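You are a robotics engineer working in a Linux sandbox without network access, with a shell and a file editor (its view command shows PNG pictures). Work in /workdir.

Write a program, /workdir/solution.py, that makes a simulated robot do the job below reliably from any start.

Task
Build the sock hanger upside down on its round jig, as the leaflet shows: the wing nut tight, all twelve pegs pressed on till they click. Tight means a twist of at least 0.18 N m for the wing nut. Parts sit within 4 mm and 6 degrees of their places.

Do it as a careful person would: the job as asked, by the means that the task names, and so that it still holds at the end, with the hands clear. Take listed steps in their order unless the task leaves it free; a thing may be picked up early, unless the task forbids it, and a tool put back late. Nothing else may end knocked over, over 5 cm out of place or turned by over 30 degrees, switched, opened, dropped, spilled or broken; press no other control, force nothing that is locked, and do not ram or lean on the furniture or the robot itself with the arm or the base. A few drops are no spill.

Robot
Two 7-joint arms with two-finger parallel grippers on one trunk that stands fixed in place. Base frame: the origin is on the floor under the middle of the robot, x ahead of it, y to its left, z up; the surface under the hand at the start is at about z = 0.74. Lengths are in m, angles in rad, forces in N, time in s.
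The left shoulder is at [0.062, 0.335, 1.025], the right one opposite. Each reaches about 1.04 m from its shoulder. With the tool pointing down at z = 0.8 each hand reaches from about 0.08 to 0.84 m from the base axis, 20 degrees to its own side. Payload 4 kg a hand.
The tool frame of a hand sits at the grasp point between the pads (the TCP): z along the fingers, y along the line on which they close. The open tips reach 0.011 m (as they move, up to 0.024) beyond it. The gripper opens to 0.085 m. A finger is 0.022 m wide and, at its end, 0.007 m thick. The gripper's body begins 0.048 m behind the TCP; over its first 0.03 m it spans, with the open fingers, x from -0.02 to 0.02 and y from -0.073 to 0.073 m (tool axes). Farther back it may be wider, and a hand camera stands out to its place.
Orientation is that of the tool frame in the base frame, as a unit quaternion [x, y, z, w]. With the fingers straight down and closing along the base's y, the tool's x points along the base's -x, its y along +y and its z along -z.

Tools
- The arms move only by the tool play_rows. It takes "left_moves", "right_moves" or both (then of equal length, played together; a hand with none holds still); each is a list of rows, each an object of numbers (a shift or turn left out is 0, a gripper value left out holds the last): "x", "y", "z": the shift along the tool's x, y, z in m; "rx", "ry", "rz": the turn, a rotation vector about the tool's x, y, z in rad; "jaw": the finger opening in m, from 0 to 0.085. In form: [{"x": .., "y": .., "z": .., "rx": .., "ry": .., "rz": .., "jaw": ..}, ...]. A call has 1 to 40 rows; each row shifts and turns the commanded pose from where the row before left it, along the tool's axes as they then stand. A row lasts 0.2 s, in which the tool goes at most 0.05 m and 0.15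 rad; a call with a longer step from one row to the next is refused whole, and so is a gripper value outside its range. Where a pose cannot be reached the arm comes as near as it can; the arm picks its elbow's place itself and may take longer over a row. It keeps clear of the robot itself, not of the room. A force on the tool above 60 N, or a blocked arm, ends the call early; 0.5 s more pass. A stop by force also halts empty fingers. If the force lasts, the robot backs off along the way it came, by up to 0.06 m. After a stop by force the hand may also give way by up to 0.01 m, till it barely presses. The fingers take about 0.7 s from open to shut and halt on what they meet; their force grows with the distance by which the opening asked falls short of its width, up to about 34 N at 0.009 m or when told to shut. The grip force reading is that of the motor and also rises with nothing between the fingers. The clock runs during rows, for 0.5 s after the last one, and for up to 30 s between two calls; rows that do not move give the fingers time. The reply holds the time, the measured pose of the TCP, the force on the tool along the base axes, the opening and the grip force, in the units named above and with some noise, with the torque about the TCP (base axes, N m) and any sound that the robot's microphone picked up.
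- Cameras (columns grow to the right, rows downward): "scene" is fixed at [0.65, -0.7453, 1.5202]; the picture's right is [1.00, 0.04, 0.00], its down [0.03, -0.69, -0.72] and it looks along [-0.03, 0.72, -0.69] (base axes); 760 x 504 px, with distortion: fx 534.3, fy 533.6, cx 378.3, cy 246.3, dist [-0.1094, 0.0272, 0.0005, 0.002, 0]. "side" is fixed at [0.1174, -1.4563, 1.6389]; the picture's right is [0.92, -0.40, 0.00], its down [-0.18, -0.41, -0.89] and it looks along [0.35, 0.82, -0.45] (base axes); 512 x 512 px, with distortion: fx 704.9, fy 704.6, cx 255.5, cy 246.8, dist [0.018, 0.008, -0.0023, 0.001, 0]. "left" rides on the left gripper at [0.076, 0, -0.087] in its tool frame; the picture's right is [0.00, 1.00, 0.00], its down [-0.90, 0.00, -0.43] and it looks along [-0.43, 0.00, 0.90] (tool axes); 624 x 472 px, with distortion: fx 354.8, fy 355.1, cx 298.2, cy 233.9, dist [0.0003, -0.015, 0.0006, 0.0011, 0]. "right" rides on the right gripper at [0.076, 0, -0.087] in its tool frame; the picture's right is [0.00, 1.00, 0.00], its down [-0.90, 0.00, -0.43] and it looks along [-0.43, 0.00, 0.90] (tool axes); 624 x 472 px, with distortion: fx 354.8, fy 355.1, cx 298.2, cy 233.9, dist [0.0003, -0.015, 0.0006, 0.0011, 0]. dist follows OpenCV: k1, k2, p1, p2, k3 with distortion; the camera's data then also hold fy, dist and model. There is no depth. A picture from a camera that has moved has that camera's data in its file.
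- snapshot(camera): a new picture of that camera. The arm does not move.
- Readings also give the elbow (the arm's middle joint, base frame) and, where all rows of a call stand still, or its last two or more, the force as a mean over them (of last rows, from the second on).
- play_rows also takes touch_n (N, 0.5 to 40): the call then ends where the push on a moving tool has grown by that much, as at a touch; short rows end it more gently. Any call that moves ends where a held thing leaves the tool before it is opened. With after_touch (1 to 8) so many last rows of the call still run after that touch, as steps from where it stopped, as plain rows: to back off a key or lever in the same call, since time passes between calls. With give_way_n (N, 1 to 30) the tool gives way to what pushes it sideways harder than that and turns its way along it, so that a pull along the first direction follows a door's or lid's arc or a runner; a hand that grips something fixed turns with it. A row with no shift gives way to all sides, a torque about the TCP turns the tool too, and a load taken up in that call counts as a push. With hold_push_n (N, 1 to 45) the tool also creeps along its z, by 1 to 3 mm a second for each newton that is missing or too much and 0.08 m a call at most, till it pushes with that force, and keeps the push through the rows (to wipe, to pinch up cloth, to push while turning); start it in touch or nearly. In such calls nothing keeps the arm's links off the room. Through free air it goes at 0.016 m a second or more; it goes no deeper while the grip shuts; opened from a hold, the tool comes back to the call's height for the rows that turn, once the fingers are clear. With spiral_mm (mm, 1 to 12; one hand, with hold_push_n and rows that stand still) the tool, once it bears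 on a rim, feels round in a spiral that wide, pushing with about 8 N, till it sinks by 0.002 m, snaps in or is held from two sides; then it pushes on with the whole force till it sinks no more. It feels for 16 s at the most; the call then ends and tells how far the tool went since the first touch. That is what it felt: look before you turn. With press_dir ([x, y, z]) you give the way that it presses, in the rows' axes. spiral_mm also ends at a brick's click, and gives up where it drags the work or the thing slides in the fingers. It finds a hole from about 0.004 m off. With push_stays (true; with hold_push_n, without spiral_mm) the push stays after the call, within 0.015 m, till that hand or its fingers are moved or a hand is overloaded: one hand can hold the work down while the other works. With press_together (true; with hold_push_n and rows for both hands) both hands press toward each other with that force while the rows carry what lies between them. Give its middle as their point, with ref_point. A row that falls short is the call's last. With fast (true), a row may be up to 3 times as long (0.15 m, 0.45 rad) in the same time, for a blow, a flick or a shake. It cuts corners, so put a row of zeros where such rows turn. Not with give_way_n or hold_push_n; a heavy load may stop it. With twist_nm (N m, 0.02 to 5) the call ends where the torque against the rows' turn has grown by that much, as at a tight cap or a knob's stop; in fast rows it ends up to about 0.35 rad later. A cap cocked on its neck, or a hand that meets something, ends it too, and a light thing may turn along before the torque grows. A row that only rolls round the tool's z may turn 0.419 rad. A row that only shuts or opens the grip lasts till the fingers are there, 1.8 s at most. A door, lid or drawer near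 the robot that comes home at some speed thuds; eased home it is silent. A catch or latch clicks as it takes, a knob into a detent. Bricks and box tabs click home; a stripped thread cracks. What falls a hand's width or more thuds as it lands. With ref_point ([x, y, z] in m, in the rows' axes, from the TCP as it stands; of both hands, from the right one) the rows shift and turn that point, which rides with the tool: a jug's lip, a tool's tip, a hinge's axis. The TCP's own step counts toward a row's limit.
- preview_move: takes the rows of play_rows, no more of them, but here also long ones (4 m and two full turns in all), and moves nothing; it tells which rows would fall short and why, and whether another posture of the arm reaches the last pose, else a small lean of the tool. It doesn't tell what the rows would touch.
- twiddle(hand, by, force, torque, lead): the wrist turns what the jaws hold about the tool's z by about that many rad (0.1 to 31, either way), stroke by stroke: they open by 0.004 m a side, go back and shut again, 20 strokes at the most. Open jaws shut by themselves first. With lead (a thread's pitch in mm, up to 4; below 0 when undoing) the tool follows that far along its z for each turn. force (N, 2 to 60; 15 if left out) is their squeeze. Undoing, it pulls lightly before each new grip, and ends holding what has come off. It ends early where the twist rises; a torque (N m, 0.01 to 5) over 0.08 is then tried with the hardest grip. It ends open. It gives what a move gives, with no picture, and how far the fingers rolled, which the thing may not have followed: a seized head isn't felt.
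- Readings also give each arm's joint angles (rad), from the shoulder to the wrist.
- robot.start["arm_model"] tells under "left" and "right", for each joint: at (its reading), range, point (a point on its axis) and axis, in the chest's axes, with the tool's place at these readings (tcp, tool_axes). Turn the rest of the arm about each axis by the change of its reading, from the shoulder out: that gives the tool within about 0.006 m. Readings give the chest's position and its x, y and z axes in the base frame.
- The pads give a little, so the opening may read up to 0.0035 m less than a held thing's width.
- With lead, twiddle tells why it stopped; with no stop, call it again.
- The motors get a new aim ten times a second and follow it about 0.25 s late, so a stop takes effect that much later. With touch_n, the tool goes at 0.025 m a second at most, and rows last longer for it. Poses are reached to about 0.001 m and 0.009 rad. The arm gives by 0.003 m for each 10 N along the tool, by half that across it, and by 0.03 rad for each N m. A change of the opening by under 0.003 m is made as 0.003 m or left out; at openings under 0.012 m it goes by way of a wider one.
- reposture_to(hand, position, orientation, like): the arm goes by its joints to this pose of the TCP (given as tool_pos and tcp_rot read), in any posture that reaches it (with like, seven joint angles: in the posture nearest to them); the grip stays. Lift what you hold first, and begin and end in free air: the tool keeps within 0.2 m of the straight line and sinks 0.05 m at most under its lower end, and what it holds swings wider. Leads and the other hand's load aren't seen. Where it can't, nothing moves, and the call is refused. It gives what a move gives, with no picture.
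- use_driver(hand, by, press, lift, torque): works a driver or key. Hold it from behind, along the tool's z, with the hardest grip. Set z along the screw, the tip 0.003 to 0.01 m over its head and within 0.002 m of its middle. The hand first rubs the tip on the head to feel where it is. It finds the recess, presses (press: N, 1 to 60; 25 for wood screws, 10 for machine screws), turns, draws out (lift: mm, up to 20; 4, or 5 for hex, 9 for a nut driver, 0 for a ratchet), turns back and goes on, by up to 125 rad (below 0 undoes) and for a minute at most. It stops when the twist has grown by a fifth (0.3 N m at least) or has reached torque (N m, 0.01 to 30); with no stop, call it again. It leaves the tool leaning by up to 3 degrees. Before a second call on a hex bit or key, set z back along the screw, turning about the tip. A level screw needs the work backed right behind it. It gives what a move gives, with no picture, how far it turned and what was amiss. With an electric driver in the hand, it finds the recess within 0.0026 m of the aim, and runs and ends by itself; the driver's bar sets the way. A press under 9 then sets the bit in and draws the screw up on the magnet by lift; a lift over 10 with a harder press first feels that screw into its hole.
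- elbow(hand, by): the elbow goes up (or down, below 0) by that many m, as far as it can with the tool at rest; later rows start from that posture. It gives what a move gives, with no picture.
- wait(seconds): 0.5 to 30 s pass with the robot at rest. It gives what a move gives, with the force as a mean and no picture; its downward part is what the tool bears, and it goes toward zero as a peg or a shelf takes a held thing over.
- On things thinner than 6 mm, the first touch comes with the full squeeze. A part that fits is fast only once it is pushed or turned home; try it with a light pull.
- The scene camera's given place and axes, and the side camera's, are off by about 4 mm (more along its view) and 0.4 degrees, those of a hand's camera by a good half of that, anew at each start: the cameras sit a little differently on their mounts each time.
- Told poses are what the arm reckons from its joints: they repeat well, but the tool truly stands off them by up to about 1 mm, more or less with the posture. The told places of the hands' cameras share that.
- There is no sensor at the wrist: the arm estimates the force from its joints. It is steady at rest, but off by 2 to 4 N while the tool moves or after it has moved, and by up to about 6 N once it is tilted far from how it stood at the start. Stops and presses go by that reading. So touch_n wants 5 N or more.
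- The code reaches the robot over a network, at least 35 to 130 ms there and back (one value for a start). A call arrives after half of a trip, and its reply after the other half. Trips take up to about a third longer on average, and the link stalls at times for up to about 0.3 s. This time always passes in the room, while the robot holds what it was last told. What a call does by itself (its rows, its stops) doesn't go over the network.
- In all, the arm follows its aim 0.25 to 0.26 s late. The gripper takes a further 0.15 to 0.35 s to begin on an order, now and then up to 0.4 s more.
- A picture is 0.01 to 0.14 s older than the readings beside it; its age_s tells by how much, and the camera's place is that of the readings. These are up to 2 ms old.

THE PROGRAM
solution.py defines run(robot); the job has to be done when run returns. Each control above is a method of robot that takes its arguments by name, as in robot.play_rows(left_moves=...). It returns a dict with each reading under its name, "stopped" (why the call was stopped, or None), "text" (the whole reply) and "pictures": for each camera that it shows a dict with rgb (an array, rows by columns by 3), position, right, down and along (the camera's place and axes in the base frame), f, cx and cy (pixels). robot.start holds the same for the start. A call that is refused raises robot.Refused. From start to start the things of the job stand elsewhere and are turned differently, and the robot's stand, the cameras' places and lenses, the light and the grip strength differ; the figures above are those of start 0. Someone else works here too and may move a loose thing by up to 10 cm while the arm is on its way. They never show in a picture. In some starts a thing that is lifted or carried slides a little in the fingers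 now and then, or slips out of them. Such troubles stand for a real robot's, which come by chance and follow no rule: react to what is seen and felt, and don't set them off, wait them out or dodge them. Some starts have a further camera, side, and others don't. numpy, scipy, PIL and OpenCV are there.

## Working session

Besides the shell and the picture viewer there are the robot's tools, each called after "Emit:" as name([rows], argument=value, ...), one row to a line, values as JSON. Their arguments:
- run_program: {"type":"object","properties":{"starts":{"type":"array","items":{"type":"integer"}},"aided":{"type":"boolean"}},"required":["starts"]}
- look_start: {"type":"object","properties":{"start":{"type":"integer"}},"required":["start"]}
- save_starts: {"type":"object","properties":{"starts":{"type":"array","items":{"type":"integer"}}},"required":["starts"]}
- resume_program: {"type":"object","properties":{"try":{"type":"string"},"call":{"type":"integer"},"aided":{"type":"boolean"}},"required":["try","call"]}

Start 0 reads:
time: 0.0
left_tool_pos: [0.3581, 0.1141, 1.1519]
left_tcp_rot: [0.001, 1.0, -0.001, 0.0]
left_force: [0.0, 0.0, 0.0]
left_moment: [0.0, 0.0, 0.0]
left_opening: 0.0851
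left_finger_force: 0.1
left_joint angles: [0.374, 0.141, -0.3, 1.374, 0.042, 1.632, 2.475]
left_elbow: [0.116, 0.314, 1.442]
right_tool_pos: [0.5016, -0.2087, 1.059]
right_tcp_rot: [0.0, 1.0, 0.0, 0.0]
right_force: [0.0, 0.0, 0.0]
right_moment: [0.0, 0.0, 0.0]
right_opening: 0.0851
right_finger_force: 0.1
right_joint angles: [-0.215, 0.463, -0.775, 1.354, 0.319, 1.454, 2.597]
right_elbow: [0.238, -0.3761, 1.403]
chest position: [0.0001, 0.0001, 1.0249]
chest axes: [[1.0, 0.0, 0.0], [0.0, 1.0, 0.0], [0.0, 0.0, 1.0]]
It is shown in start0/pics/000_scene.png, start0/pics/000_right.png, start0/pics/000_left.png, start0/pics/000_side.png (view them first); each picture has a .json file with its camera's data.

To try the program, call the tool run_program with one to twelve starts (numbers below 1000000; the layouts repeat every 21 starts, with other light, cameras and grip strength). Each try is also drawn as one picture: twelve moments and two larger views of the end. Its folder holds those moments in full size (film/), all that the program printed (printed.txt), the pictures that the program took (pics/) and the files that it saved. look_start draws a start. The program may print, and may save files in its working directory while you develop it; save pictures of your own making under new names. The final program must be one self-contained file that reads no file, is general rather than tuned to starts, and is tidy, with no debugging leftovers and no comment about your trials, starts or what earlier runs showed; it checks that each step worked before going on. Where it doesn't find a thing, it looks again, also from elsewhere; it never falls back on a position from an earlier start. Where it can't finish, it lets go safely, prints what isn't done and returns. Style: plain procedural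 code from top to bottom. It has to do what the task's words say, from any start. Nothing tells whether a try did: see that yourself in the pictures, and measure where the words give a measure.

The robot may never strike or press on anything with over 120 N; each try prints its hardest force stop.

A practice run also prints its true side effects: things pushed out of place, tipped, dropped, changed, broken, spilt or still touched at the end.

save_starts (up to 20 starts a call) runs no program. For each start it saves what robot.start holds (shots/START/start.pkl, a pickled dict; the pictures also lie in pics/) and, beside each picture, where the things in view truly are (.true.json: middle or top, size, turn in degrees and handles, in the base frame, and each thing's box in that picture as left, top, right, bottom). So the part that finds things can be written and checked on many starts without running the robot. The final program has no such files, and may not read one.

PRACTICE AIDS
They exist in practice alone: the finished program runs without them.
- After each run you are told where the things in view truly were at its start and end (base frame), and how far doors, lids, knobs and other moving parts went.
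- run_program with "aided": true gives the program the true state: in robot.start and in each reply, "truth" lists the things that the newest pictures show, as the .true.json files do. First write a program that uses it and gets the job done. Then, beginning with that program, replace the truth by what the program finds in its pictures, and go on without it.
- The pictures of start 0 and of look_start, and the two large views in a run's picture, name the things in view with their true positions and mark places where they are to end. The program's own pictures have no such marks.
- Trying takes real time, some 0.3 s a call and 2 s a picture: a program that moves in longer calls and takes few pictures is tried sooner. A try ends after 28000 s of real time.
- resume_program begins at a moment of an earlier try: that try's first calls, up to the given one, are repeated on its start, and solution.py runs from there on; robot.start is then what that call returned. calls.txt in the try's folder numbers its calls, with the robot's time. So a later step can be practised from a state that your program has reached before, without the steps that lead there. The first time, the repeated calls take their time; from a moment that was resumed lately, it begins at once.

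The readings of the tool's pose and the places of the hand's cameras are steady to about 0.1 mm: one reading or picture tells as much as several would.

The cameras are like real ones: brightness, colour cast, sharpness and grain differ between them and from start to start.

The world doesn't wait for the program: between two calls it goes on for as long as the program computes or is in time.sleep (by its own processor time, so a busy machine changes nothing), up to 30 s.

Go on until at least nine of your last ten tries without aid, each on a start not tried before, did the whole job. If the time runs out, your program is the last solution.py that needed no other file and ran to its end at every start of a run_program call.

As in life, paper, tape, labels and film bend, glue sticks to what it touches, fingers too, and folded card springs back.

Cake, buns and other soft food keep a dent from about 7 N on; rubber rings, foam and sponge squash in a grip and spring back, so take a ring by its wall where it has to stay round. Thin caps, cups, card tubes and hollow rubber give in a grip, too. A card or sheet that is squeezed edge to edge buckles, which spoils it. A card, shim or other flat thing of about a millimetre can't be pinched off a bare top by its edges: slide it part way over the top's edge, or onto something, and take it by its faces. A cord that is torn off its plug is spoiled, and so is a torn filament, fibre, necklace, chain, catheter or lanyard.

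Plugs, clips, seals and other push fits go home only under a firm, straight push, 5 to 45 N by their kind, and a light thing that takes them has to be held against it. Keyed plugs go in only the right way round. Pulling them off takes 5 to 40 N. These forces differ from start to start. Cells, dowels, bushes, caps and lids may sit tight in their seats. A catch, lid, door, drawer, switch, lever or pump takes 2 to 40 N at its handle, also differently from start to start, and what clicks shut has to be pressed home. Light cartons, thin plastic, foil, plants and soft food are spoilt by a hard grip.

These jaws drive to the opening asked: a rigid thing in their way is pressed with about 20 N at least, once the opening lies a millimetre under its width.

```bash
cd /workdir; ls -laR . | head -50; cat start0/pics/*.json; nproc; free -g; python3 -c "import cv2, scipy, numpy; print(cv2.__version__, scipy.__version__, numpy.__version__)"
```

```text
.:
total 16
drwxr-xr-x  4 agent agent 4096 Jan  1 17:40 .
drwxr-xr-x 22 root  root  4096 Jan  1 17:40 ..
drwxr-xr-x  2 agent agent 4096 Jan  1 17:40 pics
drwxr-xr-x  3 agent agent 4096 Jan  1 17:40 start0

./pics:
total 8
drwxr-xr-x 2 agent agent 4096 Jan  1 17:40 .
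drwxr-xr-x 4 agent agent 4096 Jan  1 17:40 ..

./start0:
total 12
drwxr-xr-x 3 agent agent 4096 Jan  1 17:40 .
drwxr-xr-x 4 agent agent 4096 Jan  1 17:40 ..
drwxr-xr-x 2 agent agent 4096 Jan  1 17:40 pics

./start0/pics:
total 1792
drwxr-xr-x 2 agent agent   4096 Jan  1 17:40 .
drwxr-xr-x 3 agent agent   4096 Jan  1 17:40 ..
-rw-r--r-- 1 agent agent    272 Jan  1  1970 000_left.json
-rw-r--r-- 1 agent agent 359224 Jan  1  1970 000_left.png
-rw-r--r-- 1 agent agent    275 Jan  1  1970 000_right.json
-rw-r--r-- 1 agent agent 426552 Jan  1  1970 000_right.png
-rw-r--r-- 1 agent agent    272 Jan  1  1970 000_scene.json
-rw-r--r-- 1 agent agent 623317 Jan  1  1970 000_scene.png
-rw-r--r-- 1 agent agent    273 Jan  1  1970 000_side.json
-rw-r--r-- 1 agent agent 389615 Jan  1  1970 000_side.png
{"position": [0.2829, 0.1148, 1.2391], "right": [0.0014, 1.0, -0.0022], "down": [0.902, -0.0004, 0.4318], "along": [0.4318, -0.0026, -0.902], "f": 354.8, "cx": 298.2, "cy": 233.9, "fy": 355.1, "dist": [0.0003, -0.015, 0.0006, 0.0011, 0], "model": "radial", "age_s": 0.117}{"position": [0.4261, -0.2087, 1.1461], "right": [-0.0001, 1.0, -0.0009], "down": [0.9022, 0.0005, 0.4313], "along": [0.4313, -0.0008, -0.9022], "f": 354.8, "cx": 298.2, "cy": 233.9, "fy": 355.1, "dist": [0.0003, -0.015, 0.0006, 0.0011, 0], "model": "radial", "age_s": 0.093}{"position": [0.65, -0.7453, 1.5202], "right": [0.9991, 0.0425, 0.0], "down": [0.0293, -0.6882, -0.725], "along": [-0.0308, 0.7243, -0.6888], "f": 534.3, "cx": 378.3, "cy": 246.3, "fy": 533.6, "dist": [-0.1094, 0.0272, 0.0005, 0.002, 0], "model": "radial", "age_s": 0.093}{"position": [0.1174, -1.4563, 1.6389], "right": [0.9185, -0.3955, 0.0], "down": [-0.1765, -0.4098, -0.8949], "along": [0.3539, 0.822, -0.4462], "f": 704.9, "cx": 255.5, "cy": 246.8,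 "fy": 704.6, "dist": [0.018, 0.008, -0.0023, 0.001, 0], "model": "radial", "age_s": 0.092}2
               total        used        free      shared  buff/cache   available
Mem:               3           0           3           0           0           3
Swap:              0           0           0
4.12.0 1.16.1 2.3.5
```

View /workdir/start0/pics/000_scene.png

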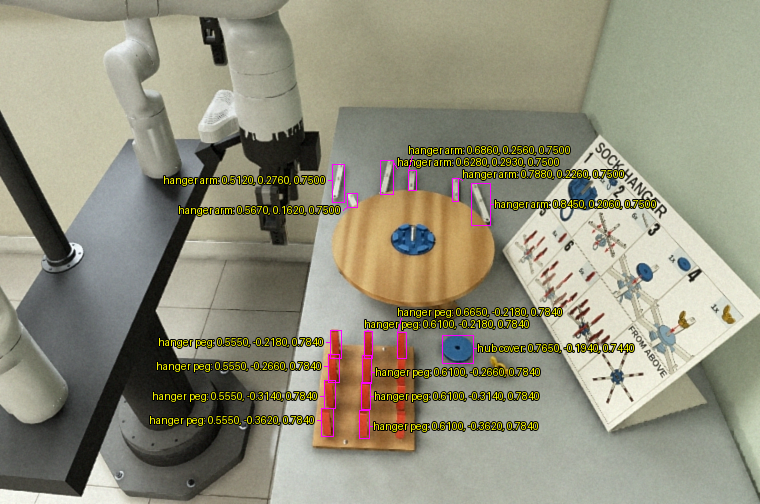

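View /workdir/start0/pics/000_right.png

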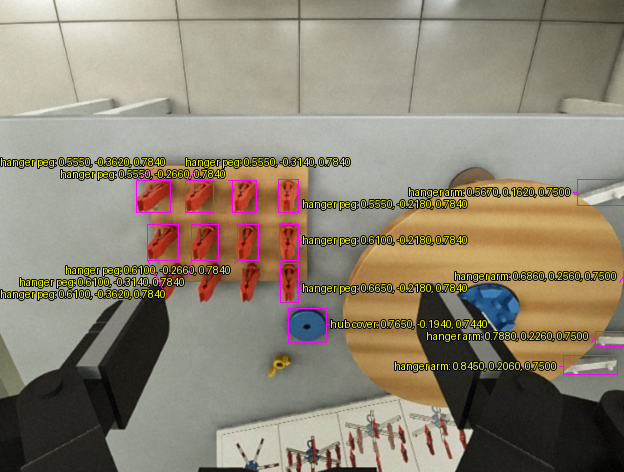

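View /workdir/start0/pics/000_left.png

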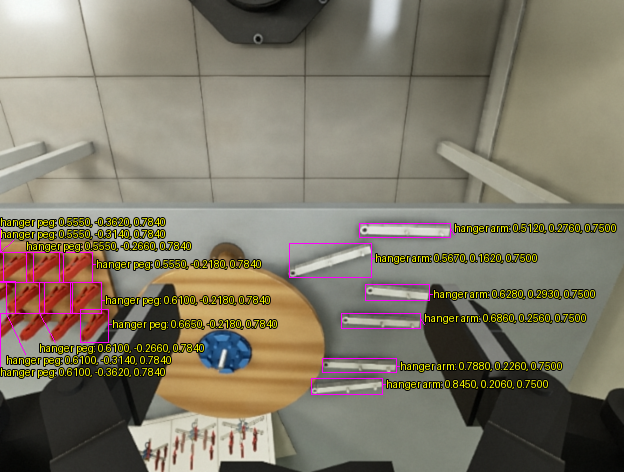

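View /workdir/start0/pics/000_side.png

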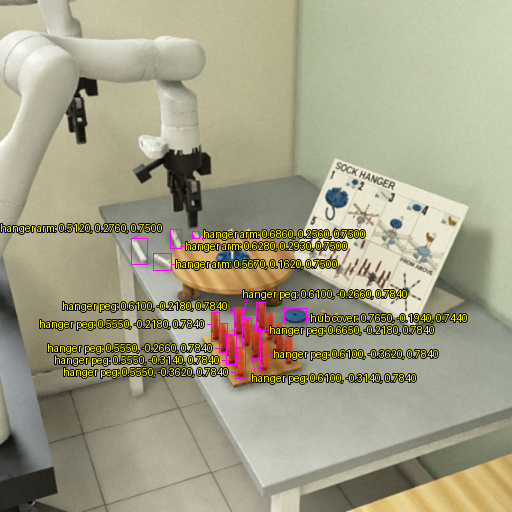

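Emit:
save_starts(starts=[0,1,2,3,4,5,6,7,8,9,10,11,12,13,14,15,16,17,18,19])

```text
shots/0: start.pkl, pics/000_scene.true.json, pics/000_right.true.json, pics/000_left.true.json, pics/000_side.true.json
shots/1: start.pkl, pics/000_scene.true.json, pics/000_right.true.json, pics/000_left.true.json, pics/000_side.true.json
shots/2: start.pkl, pics/000_scene.true.json, pics/000_right.true.json, pics/000_left.true.json, pics/000_side.true.json
shots/3: start.pkl, pics/000_scene.true.json, pics/000_right.true.json, pics/000_left.true.json, pics/000_side.true.json
shots/4: start.pkl, pics/000_scene.true.json, pics/000_right.true.json, pics/000_left.true.json, pics/000_side.true.json
shots/5: start.pkl, pics/000_scene.true.json, pics/000_right.true.json, pics/000_left.true.json, pics/000_side.true.json
shots/6: start.pkl, pics/000_scene.true.json, pics/000_right.true.json, pics/000_left.true.json, pics/000_side.true.json
shots/7: start.pkl, pics/000_scene.true.json, pics/000_right.true.json, pics/000_left.true.json, pics/000_side.true.json
shots/8: start.pkl, pics/000_scene.true.json, pics/000_right.true.json, pics/000_left.true.json, pics/000_side.true.json
shots/9: start.pkl, pics/000_scene.true.json, pics/000_right.true.json, pics/000_left.true.json, pics/000_side.true.json
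shots/10: start.pkl, pics/000_scene.true.json, pics/000_right.true.json, pics/000_left.true.json, pics/000_side.true.json
shots/11: start.pkl, pics/000_scene.true.json, pics/000_right.true.json, pics/000_left.true.json, pics/000_side.true.json
shots/12: start.pkl, pics/000_scene.true.json, pics/000_right.true.json, pics/000_left.true.json, pics/000_side.true.json
shots/13: start.pkl, pics/000_scene.true.json, pics/000_right.true.json, pics/000_left.true.json, pics/000_side.true.json
shots/14: start.pkl, pics/000_scene.true.json, pics/000_right.true.json, pics/000_left.true.json, pics/000_side.true.json
shots/15: start.pkl, pics/000_scene.true.json, pics/000_right.true.json, pics/000_left.true.json, pics/000_side.true.json
shots/16: start.pkl, pics/000_scene.true.json, pics/000_right.true.json, pics/000_left.true.json, pics/000_side.true.json
shots/17: start.pkl, pics/000_scene.true.json, pics/000_right.true.json, pics/000_left.true.json, pics/000_side.true.json
shots/18: start.pkl, pics/000_scene.true.json, pics/000_right.true.json, pics/000_left.true.json, pics/000_side.true.json
shots/19: start.pkl, pics/000_scene.true.json, pics/000_right.true.json, pics/000_left.true.json, pics/000_side.true.json
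```

```bash
cd /workdir; ls shots/0 shots/0/pics; cat shots/0/pics/000_scene.true.json; echo; cat shots/0/pics/000_right.true.json; python3 -c "
import pickle
d=pickle.load(open('shots/0/start.pkl','rb'))
for k,v in d.items():
    if k=='pictures':
        for c,p in v.items(): print(c,{a:(b if a!='rgb' else b.shape) for a,b in p.items()})
    else: print(k,v)
"
```

```text
shots/0:
pics
start.pkl

shots/0/pics:
000_left.json
000_left.png
000_left.true.json
000_right.json
000_right.png
000_right.true.json
000_scene.json
000_scene.png
000_scene.true.json
000_side.json
000_side.png
000_side.true.json
{"time_s": 0.0, "things": [{"name": "hanger arm", "centre": [0.512, 0.276, 0.75], "size": [0.136, 0.014, 0.021], "yaw": 88.0, "tilt": 0, "foot_top_z": [0.74, 0.761], "box": [332, 164, 344, 202]}, {"name": "hanger arm", "centre": [0.567, 0.162, 0.75], "size": [0.136, 0.014, 0.021], "yaw": 110.0, "tilt": 0, "foot_top_z": [0.74, 0.761], "box": [347, 193, 357, 207]}, {"name": "hanger arm", "centre": [0.628, 0.293, 0.75], "size": [0.136, 0.014, 0.021], "yaw": 83.0, "tilt": 0, "foot_top_z": [0.74, 0.761], "box": [380, 160, 393, 194]}, {"name": "hanger arm", "centre": [0.686, 0.256, 0.75], "size": [0.136, 0.014, 0.021], "yaw": 86.0, "tilt": 0, "foot_top_z": [0.74, 0.761], "box": [408, 170, 416, 190]}, {"name": "hanger arm", "centre": [0.845, 0.206, 0.75], "size": [0.136, 0.014, 0.021], "yaw": 98.0, "tilt": 0, "foot_top_z": [0.74, 0.761], "box": [471, 183, 490, 225]}, {"name": "hanger arm", "centre": [0.788, 0.226, 0.75], "size": [0.136, 0.014, 0.021], "yaw": 87.0, "tilt": 0, "foot_top_z": [0.74, 0.761], "box": [452, 178, 458, 201]}, {"name": "hub cover", "centre": [0.765, -0.194, 0.744], "size": [0.054, 0.054, 0.009], "yaw": -100.0, "tilt": 0, "foot_top_z": [0.74, 0.749], "box": [442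, 335, 473, 363]}, {"name": "hanger peg", "centre": [0.555, -0.218, 0.784], "size": [0.022, 0.014, 0.068], "yaw": -90.0, "tilt": 0, "foot_top_z": [0.75, 0.818], "box": [330, 330, 341, 358]}, {"name": "hanger peg", "centre": [0.555, -0.266, 0.784], "size": [0.022, 0.014, 0.068], "yaw": -90.0, "tilt": 0, "foot_top_z": [0.75, 0.818], "box": [328, 354, 339, 382]}, {"name": "hanger peg", "centre": [0.555, -0.314, 0.784], "size": [0.022, 0.014, 0.068], "yaw": -90.0, "tilt": 0, "foot_top_z": [0.75, 0.818], "box": [324, 380, 335, 408]}, {"name": "hanger peg", "centre": [0.555, -0.362, 0.784], "size": [0.022, 0.014, 0.068], "yaw": -90.0, "tilt": 0, "foot_top_z": [0.75, 0.818], "box": [321, 408, 333, 436]}, {"name": "hanger peg", "centre": [0.61, -0.218, 0.784], "size": [0.022, 0.014, 0.068], "yaw": -90.0, "tilt": 0, "foot_top_z": [0.75, 0.818], "box": [364, 331, 372, 358]}, {"name": "hanger peg", "centre": [0.61, -0.266, 0.784], "size": [0.022, 0.014, 0.068], "yaw": -90.0, "tilt": 0, "foot_top_z": [0.75, 0.818], "box": [362, 355, 371, 383]}, {"name": "hanger peg", "centre": [0.61, -0.314, 0.784], "size": [0.022, 0.014, 0.068], "yaw": -90.0, "tilt": 0, "foot_top_z": [0.75, 0.818], "box": [361, 382, 370, 409]}, {"name": "hanger peg", "centre": [0.61, -0.362, 0.784], "size": [0.022, 0.014, 0.068], "yaw": -90.0, "tilt": 0, "foot_top_z": [0.75, 0.818], "box": [359, 410, 369, 438]}, {"name": "hanger peg", "centre": [0.665, -0.218, 0.784], "size": [0.022, 0.014, 0.068], "yaw": -90.0, "tilt": 0, "foot_top_z": [0.75, 0.818], "box": [397, 332, 406, 358]}]}
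{"time_s": 0.0, "things": [{"name": "hanger arm", "centre": [0.512, 0.276, 0.75], "size": [0.136, 0.014, 0.021], "yaw": 88.0, "tilt": 0, "foot_top_z": [0.74, 0.761]}, {"name": "hanger arm", "centre": [0.567, 0.162, 0.75], "size": [0.136, 0.014, 0.021], "yaw": 110.0, "tilt": 0, "foot_top_z": [0.74, 0.761], "box": [577, 179, 630, 205]}, {"name": "hanger arm", "centre": [0.628, 0.293, 0.75], "size": [0.136, 0.014, 0.021], "yaw": 83.0, "tilt": 0, "foot_top_z": [0.74, 0.761]}, {"name": "hanger arm", "centre": [0.686, 0.256, 0.75], "size": [0.136, 0.014, 0.021], "yaw": 86.0, "tilt": 0, "foot_top_z": [0.74, 0.761], "box": [623, 271, 630, 283]}, {"name": "hanger arm", "centre": [0.845, 0.206, 0.75], "size": [0.136, 0.014, 0.021], "yaw": 98.0, "tilt": 0, "foot_top_z": [0.74, 0.761], "box": [563, 355, 617, 374]}, {"name": "hanger arm", "centre": [0.788, 0.226, 0.75], "size": [0.136, 0.014, 0.021], "yaw": 87.0, "tilt": 0, "foot_top_z": [0.74, 0.761], "box": [595, 331, 630, 346]}, {"name": "hub cover", "centre": [0.765, -0.194, 0.744], "size": [0.054, 0.054, 0.009], "yaw": -100.0, "tilt": 0, "foot_top_z": [0.74, 0.749], "box": [288, 308, 326, 342]}, {"name": "hanger peg", "centre": [0.555, -0.218, 0.784], "size": [0.022, 0.014, 0.068], "yaw": -90.0, "tilt": 0, "foot_top_z": [0.75, 0.818], "box": [278, 179, 298, 212]}, {"name": "hanger peg", "centre": [0.555, -0.266, 0.784], "size": [0.022, 0.014, 0.068], "yaw": -90.0, "tilt": 0, "foot_top_z": [0.75, 0.818], "box": [232, 180, 256, 212]}, {"name": "hanger peg", "centre": [0.555, -0.314, 0.784], "size": [0.022, 0.014, 0.068], "yaw": -90.0, "tilt": 0, "foot_top_z": [0.75, 0.818], "box": [185, 180, 213, 212]}, {"name": "hanger peg", "centre": [0.555, -0.362, 0.784], "size": [0.022, 0.014, 0.068], "yaw": -90.0, "tilt": 0, "foot_top_z": [0.75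, 0.818], "box": [136, 180, 170, 212]}, {"name": "hanger peg", "centre": [0.61, -0.218, 0.784], "size": [0.022, 0.014, 0.068], "yaw": -90.0, "tilt": 0, "foot_top_z": [0.75, 0.818], "box": [279, 224, 298, 260]}, {"name": "hanger peg", "centre": [0.61, -0.266, 0.784], "size": [0.022, 0.014, 0.068], "yaw": -90.0, "tilt": 0, "foot_top_z": [0.75, 0.818], "box": [237, 224, 258, 260]}, {"name": "hanger peg", "centre": [0.61, -0.314, 0.784], "size": [0.022, 0.014, 0.068], "yaw": -90.0, "tilt": 0, "foot_top_z": [0.75, 0.818], "box": [191, 224, 218, 260]}, {"name": "hanger peg", "centre": [0.61, -0.362, 0.784], "size": [0.022, 0.014, 0.068], "yaw": -90.0, "tilt": 0, "foot_top_z": [0.75, 0.818], "box": [147, 224, 178, 260]}, {"name": "hanger peg", "centre": [0.665, -0.218, 0.784], "size": [0.022, 0.014, 0.068], "yaw": -90.0, "tilt": 0, "foot_top_z": [0.75, 0.818], "box": [280, 263, 298, 302]}]}stopped None
text time: 0.0
left_tool_pos: [0.3581, 0.1141, 1.1519]
left_tcp_rot: [0.001, 1.0, -0.001, 0.0]
left_force: [0.0, 0.0, 0.0]
left_moment: [0.0, 0.0, 0.0]
left_opening: 0.0851
left_finger_force: 0.1
left_joint angles: [0.374, 0.141, -0.3, 1.374, 0.042, 1.632, 2.475]
left_elbow: [0.116, 0.314, 1.442]
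right_tool_pos: [0.5016, -0.2087, 1.059]
right_tcp_rot: [0.0, 1.0, 0.0, 0.0]
right_force: [0.0, 0.0, 0.0]
right_moment: [0.0, 0.0, 0.0]
right_opening: 0.0851
right_finger_force: 0.1
right_joint angles: [-0.215, 0.463, -0.775, 1.354, 0.319, 1.454, 2.597]
right_elbow: [0.238, -0.3761, 1.403]
chest position: [0.0001, 0.0001, 1.0249]
chest axes: [[1.0, 0.0, 0.0], [0.0, 1.0, 0.0], [0.0, 0.0, 1.0]]
time 0.0
left_tool_pos [0.3581, 0.1141, 1.1519]
left_tcp_rot [0.001, 1.0, -0.001, 0.0]
left_force [0.0, 0.0, 0.0]
left_moment [0.0, 0.0, 0.0]
left_opening 0.0851
left_finger_force 0.1
left_joint angles [0.374, 0.141, -0.3, 1.374, 0.042, 1.632, 2.475]
left_elbow [0.116, 0.314, 1.442]
right_tool_pos [0.5016, -0.2087, 1.059]
right_tcp_rot [0.0, 1.0, 0.0, 0.0]
right_force [0.0, 0.0, 0.0]
right_moment [0.0, 0.0, 0.0]
right_opening 0.0851
right_finger_force 0.1
right_joint angles [-0.215, 0.463, -0.775, 1.354, 0.319, 1.454, 2.597]
right_elbow [0.238, -0.3761, 1.403]
chest position [0.0001, 0.0001, 1.0249]
chest axes [[1.0, 0.0, 0.0], [0.0, 1.0, 0.0], [0.0, 0.0, 1.0]]
scene {'position': array([ 0.65  , -0.7453,  1.5202]), 'right': array([0.9991, 0.0425, 0.    ]), 'down': array([ 0.0293, -0.6882, -0.725 ]), 'along': array([-0.0308,  0.7243, -0.6888]), 'f': 534.3, 'cx': 378.3, 'cy': 246.3, 'fy': 533.6, 'dist': array([-0.1094,  0.0272,  0.0005,  0.002 ,  0.    ]), 'model': 'radial', 'age_s': 0.093, 'rgb': (504, 760, 3)}
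right {'position': array([ 0.4261, -0.2087,  1.1461]), 'right': array([-1.e-04,  1.e+00, -9.e-04]), 'down': array([9.022e-01, 5.000e-04, 4.313e-01]), 'along': array([ 4.313e-01, -8.000e-04, -9.022e-01]), 'f': 354.8, 'cx': 298.2, 'cy': 233.9, 'fy': 355.1, 'dist': array([ 0.0003, -0.015 ,  0.0006,  0.0011,  0.    ]), 'model': 'radial', 'age_s': 0.093, 'rgb': (472, 624, 3)}
left {'position': array([0.2829, 0.1148, 1.2391]), 'right': array([ 0.0014,  1.    , -0.0022]), 'down': array([ 9.020e-01, -4.000e-04,  4.318e-01]), 'along': array([ 0.4318, -0.0026, -0.902 ]), 'f': 354.8, 'cx': 298.2, 'cy': 233.9, 'fy': 355.1, 'dist': array([ 0.0003, -0.015 ,  0.0006,  0.0011,  0.    ]), 'model': 'radial', 'age_s': 0.117, 'rgb': (472, 624, 3)}
side {'position': array([ 0.1174, -1.4563,  1.6389]), 'right': array([ 0.9185, -0.3955,  0.    ]), 'down': array([-0.1765, -0.4098, -0.8949]), 'along': array([ 0.3539,  0.822 , -0.4462]), 'f': 704.9, 'cx': 255.5, 'cy': 246.8, 'fy': 704.6, 'dist': array([ 0.018 ,  0.008 , -0.0023,  0.001 ,  0.    ]), 'model': 'radial', 'age_s': 0.092, 'rgb': (512, 512, 3)}
arm_model {'left': {'at': [0.3742, 0.14207, -0.29985, 1.37288, 0.04119, 1.63171, 2.47453], 'range': [[-3.05433, 3.05433], [-2.19911, 2.19911], [-3.05433, 3.05433], [0.03491, 2.53073], [-3.05433, 3.05433], [-2.04204, 2.04204], [-3.05433, 3.05433]], 'point': [[0.06, 0.33, -0.1284], [0.062, 0.335, 0.0], [0.092, 0.33, 0.2083], [0.1158, 0.3142, 0.4168], [0.2751, 0.1802, 0.43], [0.3579, 0.1146, 0.4365], [0.3579, 0.1142, 0.2691]], 'axis': [[0.0, 0.0, -1.0], [0.3655, 0.9308, 0.0], [0.1318, -0.0518, 0.9899], [0.6214, 0.7824, -0.0418], [0.7832, -0.6187, 0.0619], [0.6199, 0.7847, -0.0007], [0.0003, -0.0012, -1.0]], 'slides': [False, False, False, False, False, False, False], 'tcp': [0.3579, 0.1141, 0.127],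 'tool_axes': [[-1.0, 0.0015, -0.0003], [0.0015, 1.0, -0.0012], [0.0003, -0.0012, -1.0]]}, 'right': {'at': [-0.2145, 0.46199, -0.7758, 1.35368, 0.31992, 1.45316, 2.59635], 'range': [[-3.05433, 3.05433], [-2.19911, 2.19911], [-3.05433, 3.05433], [0.03491, 2.53073], [-3.05433, 3.05433], [-2.04204, 2.04204], [-3.05433, 3.05433]], 'point': [[0.06, -0.33, -0.1284], [0.0589, -0.3353, 0.0], [0.1491, -0.3614, 0.1883], [0.2378, -0.3761, 0.3786], [0.4119, -0.2635, 0.3561], [0.5017, -0.2088, 0.3436], [0.5016, -0.2087, 0.1761]], 'axis': [[0.0, 0.0, 1.0], [0.2129, 0.9771, 0.0], [-0.4355, 0.0949, -0.8952], [-0.4605, 0.831, 0.3121], [-0.8491, -0.5149, 0.1179], [-0.5185, 0.8551, -0.0002], [0.0003, 0.0004, 1.0]], 'slides': [False, False, False, False, False, False, False], 'tcp': [0.5015, -0.2088, 0.0341], 'tool_axes': [[-1.0, 0.0002, 0.0003], [0.0002, 1.0, -0.0004], [-0.0003, -0.0004, -1.0]]}}
```

```bash
cd /workdir; mkdir -p tmp; cat > tools_view.py <<'EOF'
import pickle, numpy as np, cv2
def load(s): return pickle.load(open(f'/workdir/shots/{s}/start.pkl','rb'))
def sheet(ims, cols, name, scale=1):
    h=max(i.shape[0] for i in ims); w=max(i.shape[1] for i in ims)
    rows=(len(ims)+cols-1)//cols
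    S=np.zeros((rows*h,cols*w,3),np.uint8)
    for k,i in enumerate(ims):
        S[(k//cols)*h:(k//cols)*h+i.shape[0],(k%cols)*w:(k%cols)*w+i.shape[1]]=i
    if scale!=1: S=cv2.resize(S,None,fx=scale,fy=scale,interpolation=cv2.INTER_AREA if scale<1 else cv2.INTER_CUBIC)
    cv2.imwrite(name,S[...,::-1])
EOF
python3 -c "
from tools_view import *
ims=[]
for s in range(20):
    d=load(s); im=d['pictures']['scene']['rgb'].copy(); cv2.putText(im,str(s),(10,40),0,1.4,(255,0,0),3); ims.append(im)
    print(s,list(d['pictures']),im.shape,d['pictures']['scene']['position'],d['left_tool_pos'],d['right_tool_pos'],d['chest position'], d['pictures']['left']['rgb'].shape, d['pictures']['left']['f'])
sheet(ims[:9],3,'tmp/a.png',0.8); sheet(ims[9:],3,'tmp/b.png',0.7)
d=load(0)
im=d['pictures']['scene']['rgb'][120:450,490:760]
sheet([im],1,'tmp/c.png',4)
"
```

```text
0 ['scene', 'right', 'left', 'side'] (504, 760, 3) [ 0.65   -0.7453  1.5202] [0.3581, 0.1141, 1.1519] [0.5016, -0.2087, 1.059] [0.0001, 0.0001, 1.0249] (472, 624, 3) 354.8
1 ['scene', 'right', 'left', 'side'] (504, 760, 3) [ 0.4167 -0.5194  1.7412] [0.4451, 0.1163, 1.0867] [0.4625, -0.2864, 1.0794] [0.0001, -0.0, 1.0248] (472, 624, 3) 354.8
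2 ['scene', 'right', 'left', 'side'] (504, 760, 3) [0.1106 0.6019 1.3782] [0.4298, 0.1636, 1.1393] [0.4991, -0.2143, 1.0571] [0.0, 0.0, 1.0249] (472, 624, 3) 354.8
3 ['scene', 'right', 'left', 'side'] (504, 760, 3) [0.4717 0.5809 1.6683] [0.4361, 0.1469, 1.0906] [0.4127, -0.2024, 1.0871] [0.0, 0.0, 1.025] (472, 624, 3) 354.8
4 ['scene', 'right', 'left', 'side'] (504, 760, 3) [0.9549 0.5886 1.5542] [0.4178, 0.1921, 1.1106] [0.4785, -0.2579, 1.076] [-0.0, -0.0, 1.0249] (472, 624, 3) 354.8
5 ['scene', 'right', 'left', 'side'] (504, 760, 3) [0.4745 0.5914 1.6762] [0.4261, 0.1724, 1.1402] [0.4279, -0.1709, 1.1286] [0.0, 0.0, 1.0249] (472, 624, 3) 354.8
6 ['scene', 'right', 'left', 'side'] (504, 760, 3) [0.4585 0.5382 1.6916] [0.4409, 0.1286, 1.097] [0.3928, -0.2393, 1.1172] [-0.0001, -0.0, 1.0248] (472, 624, 3) 354.8
7 ['scene', 'right', 'left', 'side'] (504, 760, 3) [0.507  0.5558 1.6781] [0.442, 0.1262, 1.0756] [0.4063, -0.215, 1.1148] [-0.0, -0.0, 1.0248] (472, 624, 3) 354.8
8 ['scene', 'right', 'left', 'side'] (504, 760, 3) [ 0.3371 -0.8963  1.7535] [0.4277, 0.1694, 1.1157] [0.4003, -0.2265, 1.144] [-0.0001, -0.0001, 1.0248] (472, 624, 3) 354.8
9 ['scene', 'right', 'left', 'side'] (504, 760, 3) [ 0.1724 -0.6498  1.3813] [0.427, 0.1705, 1.1111] [0.4116, -0.2053, 1.1482] [0.0, -0.0001, 1.0248] (472, 624, 3) 354.8
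10 ['scene', 'right', 'left', 'side'] (504, 760, 3) [ 0.4508 -0.5907  1.6036] [0.4469, 0.1086, 1.0522] [0.4095, -0.2104, 1.1323] [-0.0, 0.0, 1.0247] (472, 624, 3) 354.8
11 ['scene', 'right', 'left', 'side'] (504, 760, 3) [0.8974 0.4666 1.6787] [0.5021, 0.2089, 1.0527] [0.4163, -0.1955, 1.0805] [0.0001, 0.0, 1.0246] (472, 624, 3) 354.8
12 ['scene', 'right', 'left', 'side'] (504, 760, 3) [ 0.496  -0.728   1.4665] [0.4366, 0.1449, 1.1341] [0.4726, -0.2684, 1.0597] [0.0002, -0.0, 1.0249] (472, 624, 3) 354.8
13 ['scene', 'right', 'left', 'side'] (504, 760, 3) [ 0.1234 -0.9864  1.569 ] [0.4312, 0.1601, 1.1109] [0.4074, -0.2123, 1.1053] [-0.0001, -0.0001, 1.0248] (472, 624, 3) 354.8
14 ['scene', 'right', 'left', 'side'] (504, 760, 3) [ 0.3527 -0.6693  1.7954] [0.4436, 0.1212, 1.0851] [0.2911, -0.5902, 1.0631] [0.0, 0.0, 1.0247] (472, 624, 3) 354.8
15 ['scene', 'right', 'left', 'side'] (504, 760, 3) [ 1.0811 -0.5996  1.4418] [0.4292, 0.1648, 1.1492] [0.4737, -0.2662, 1.0644] [0.0001, -0.0002, 1.0248] (472, 624, 3) 354.8
16 ['scene', 'right', 'left', 'side'] (504, 760, 3) [-0.0984 -0.9044  2.1785] [0.4332, 0.1536, 1.1221] [0.3935, -0.2378, 1.1106] [-0.0002, 0.0, 1.0249] (472, 624, 3) 354.8
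17 ['scene', 'right', 'left', 'side'] (504, 760, 3) [ 0.4299 -0.7519  1.4483] [0.4417, 0.1278, 1.1123] [0.4877, -0.2406, 1.0585] [0.0001, 0.0001, 1.0247] (472, 624, 3) 354.8
18 ['scene', 'right', 'left', 'side'] (504, 760, 3) [0.8249 0.4576 1.6988] [0.424, 0.1776, 1.1262] [0.4223, -0.1816, 1.1167] [0.0001, -0.0, 1.0248] (472, 624, 3) 354.8
19 ['scene', 'right', 'left', 'side'] (504, 760, 3) [0.4311 0.5483 1.6496] [0.4318, 0.1578, 1.1442] [0.3975, -0.2318, 1.1179] [0.0, -0.0001, 1.0248] (472, 624, 3) 354.8
```

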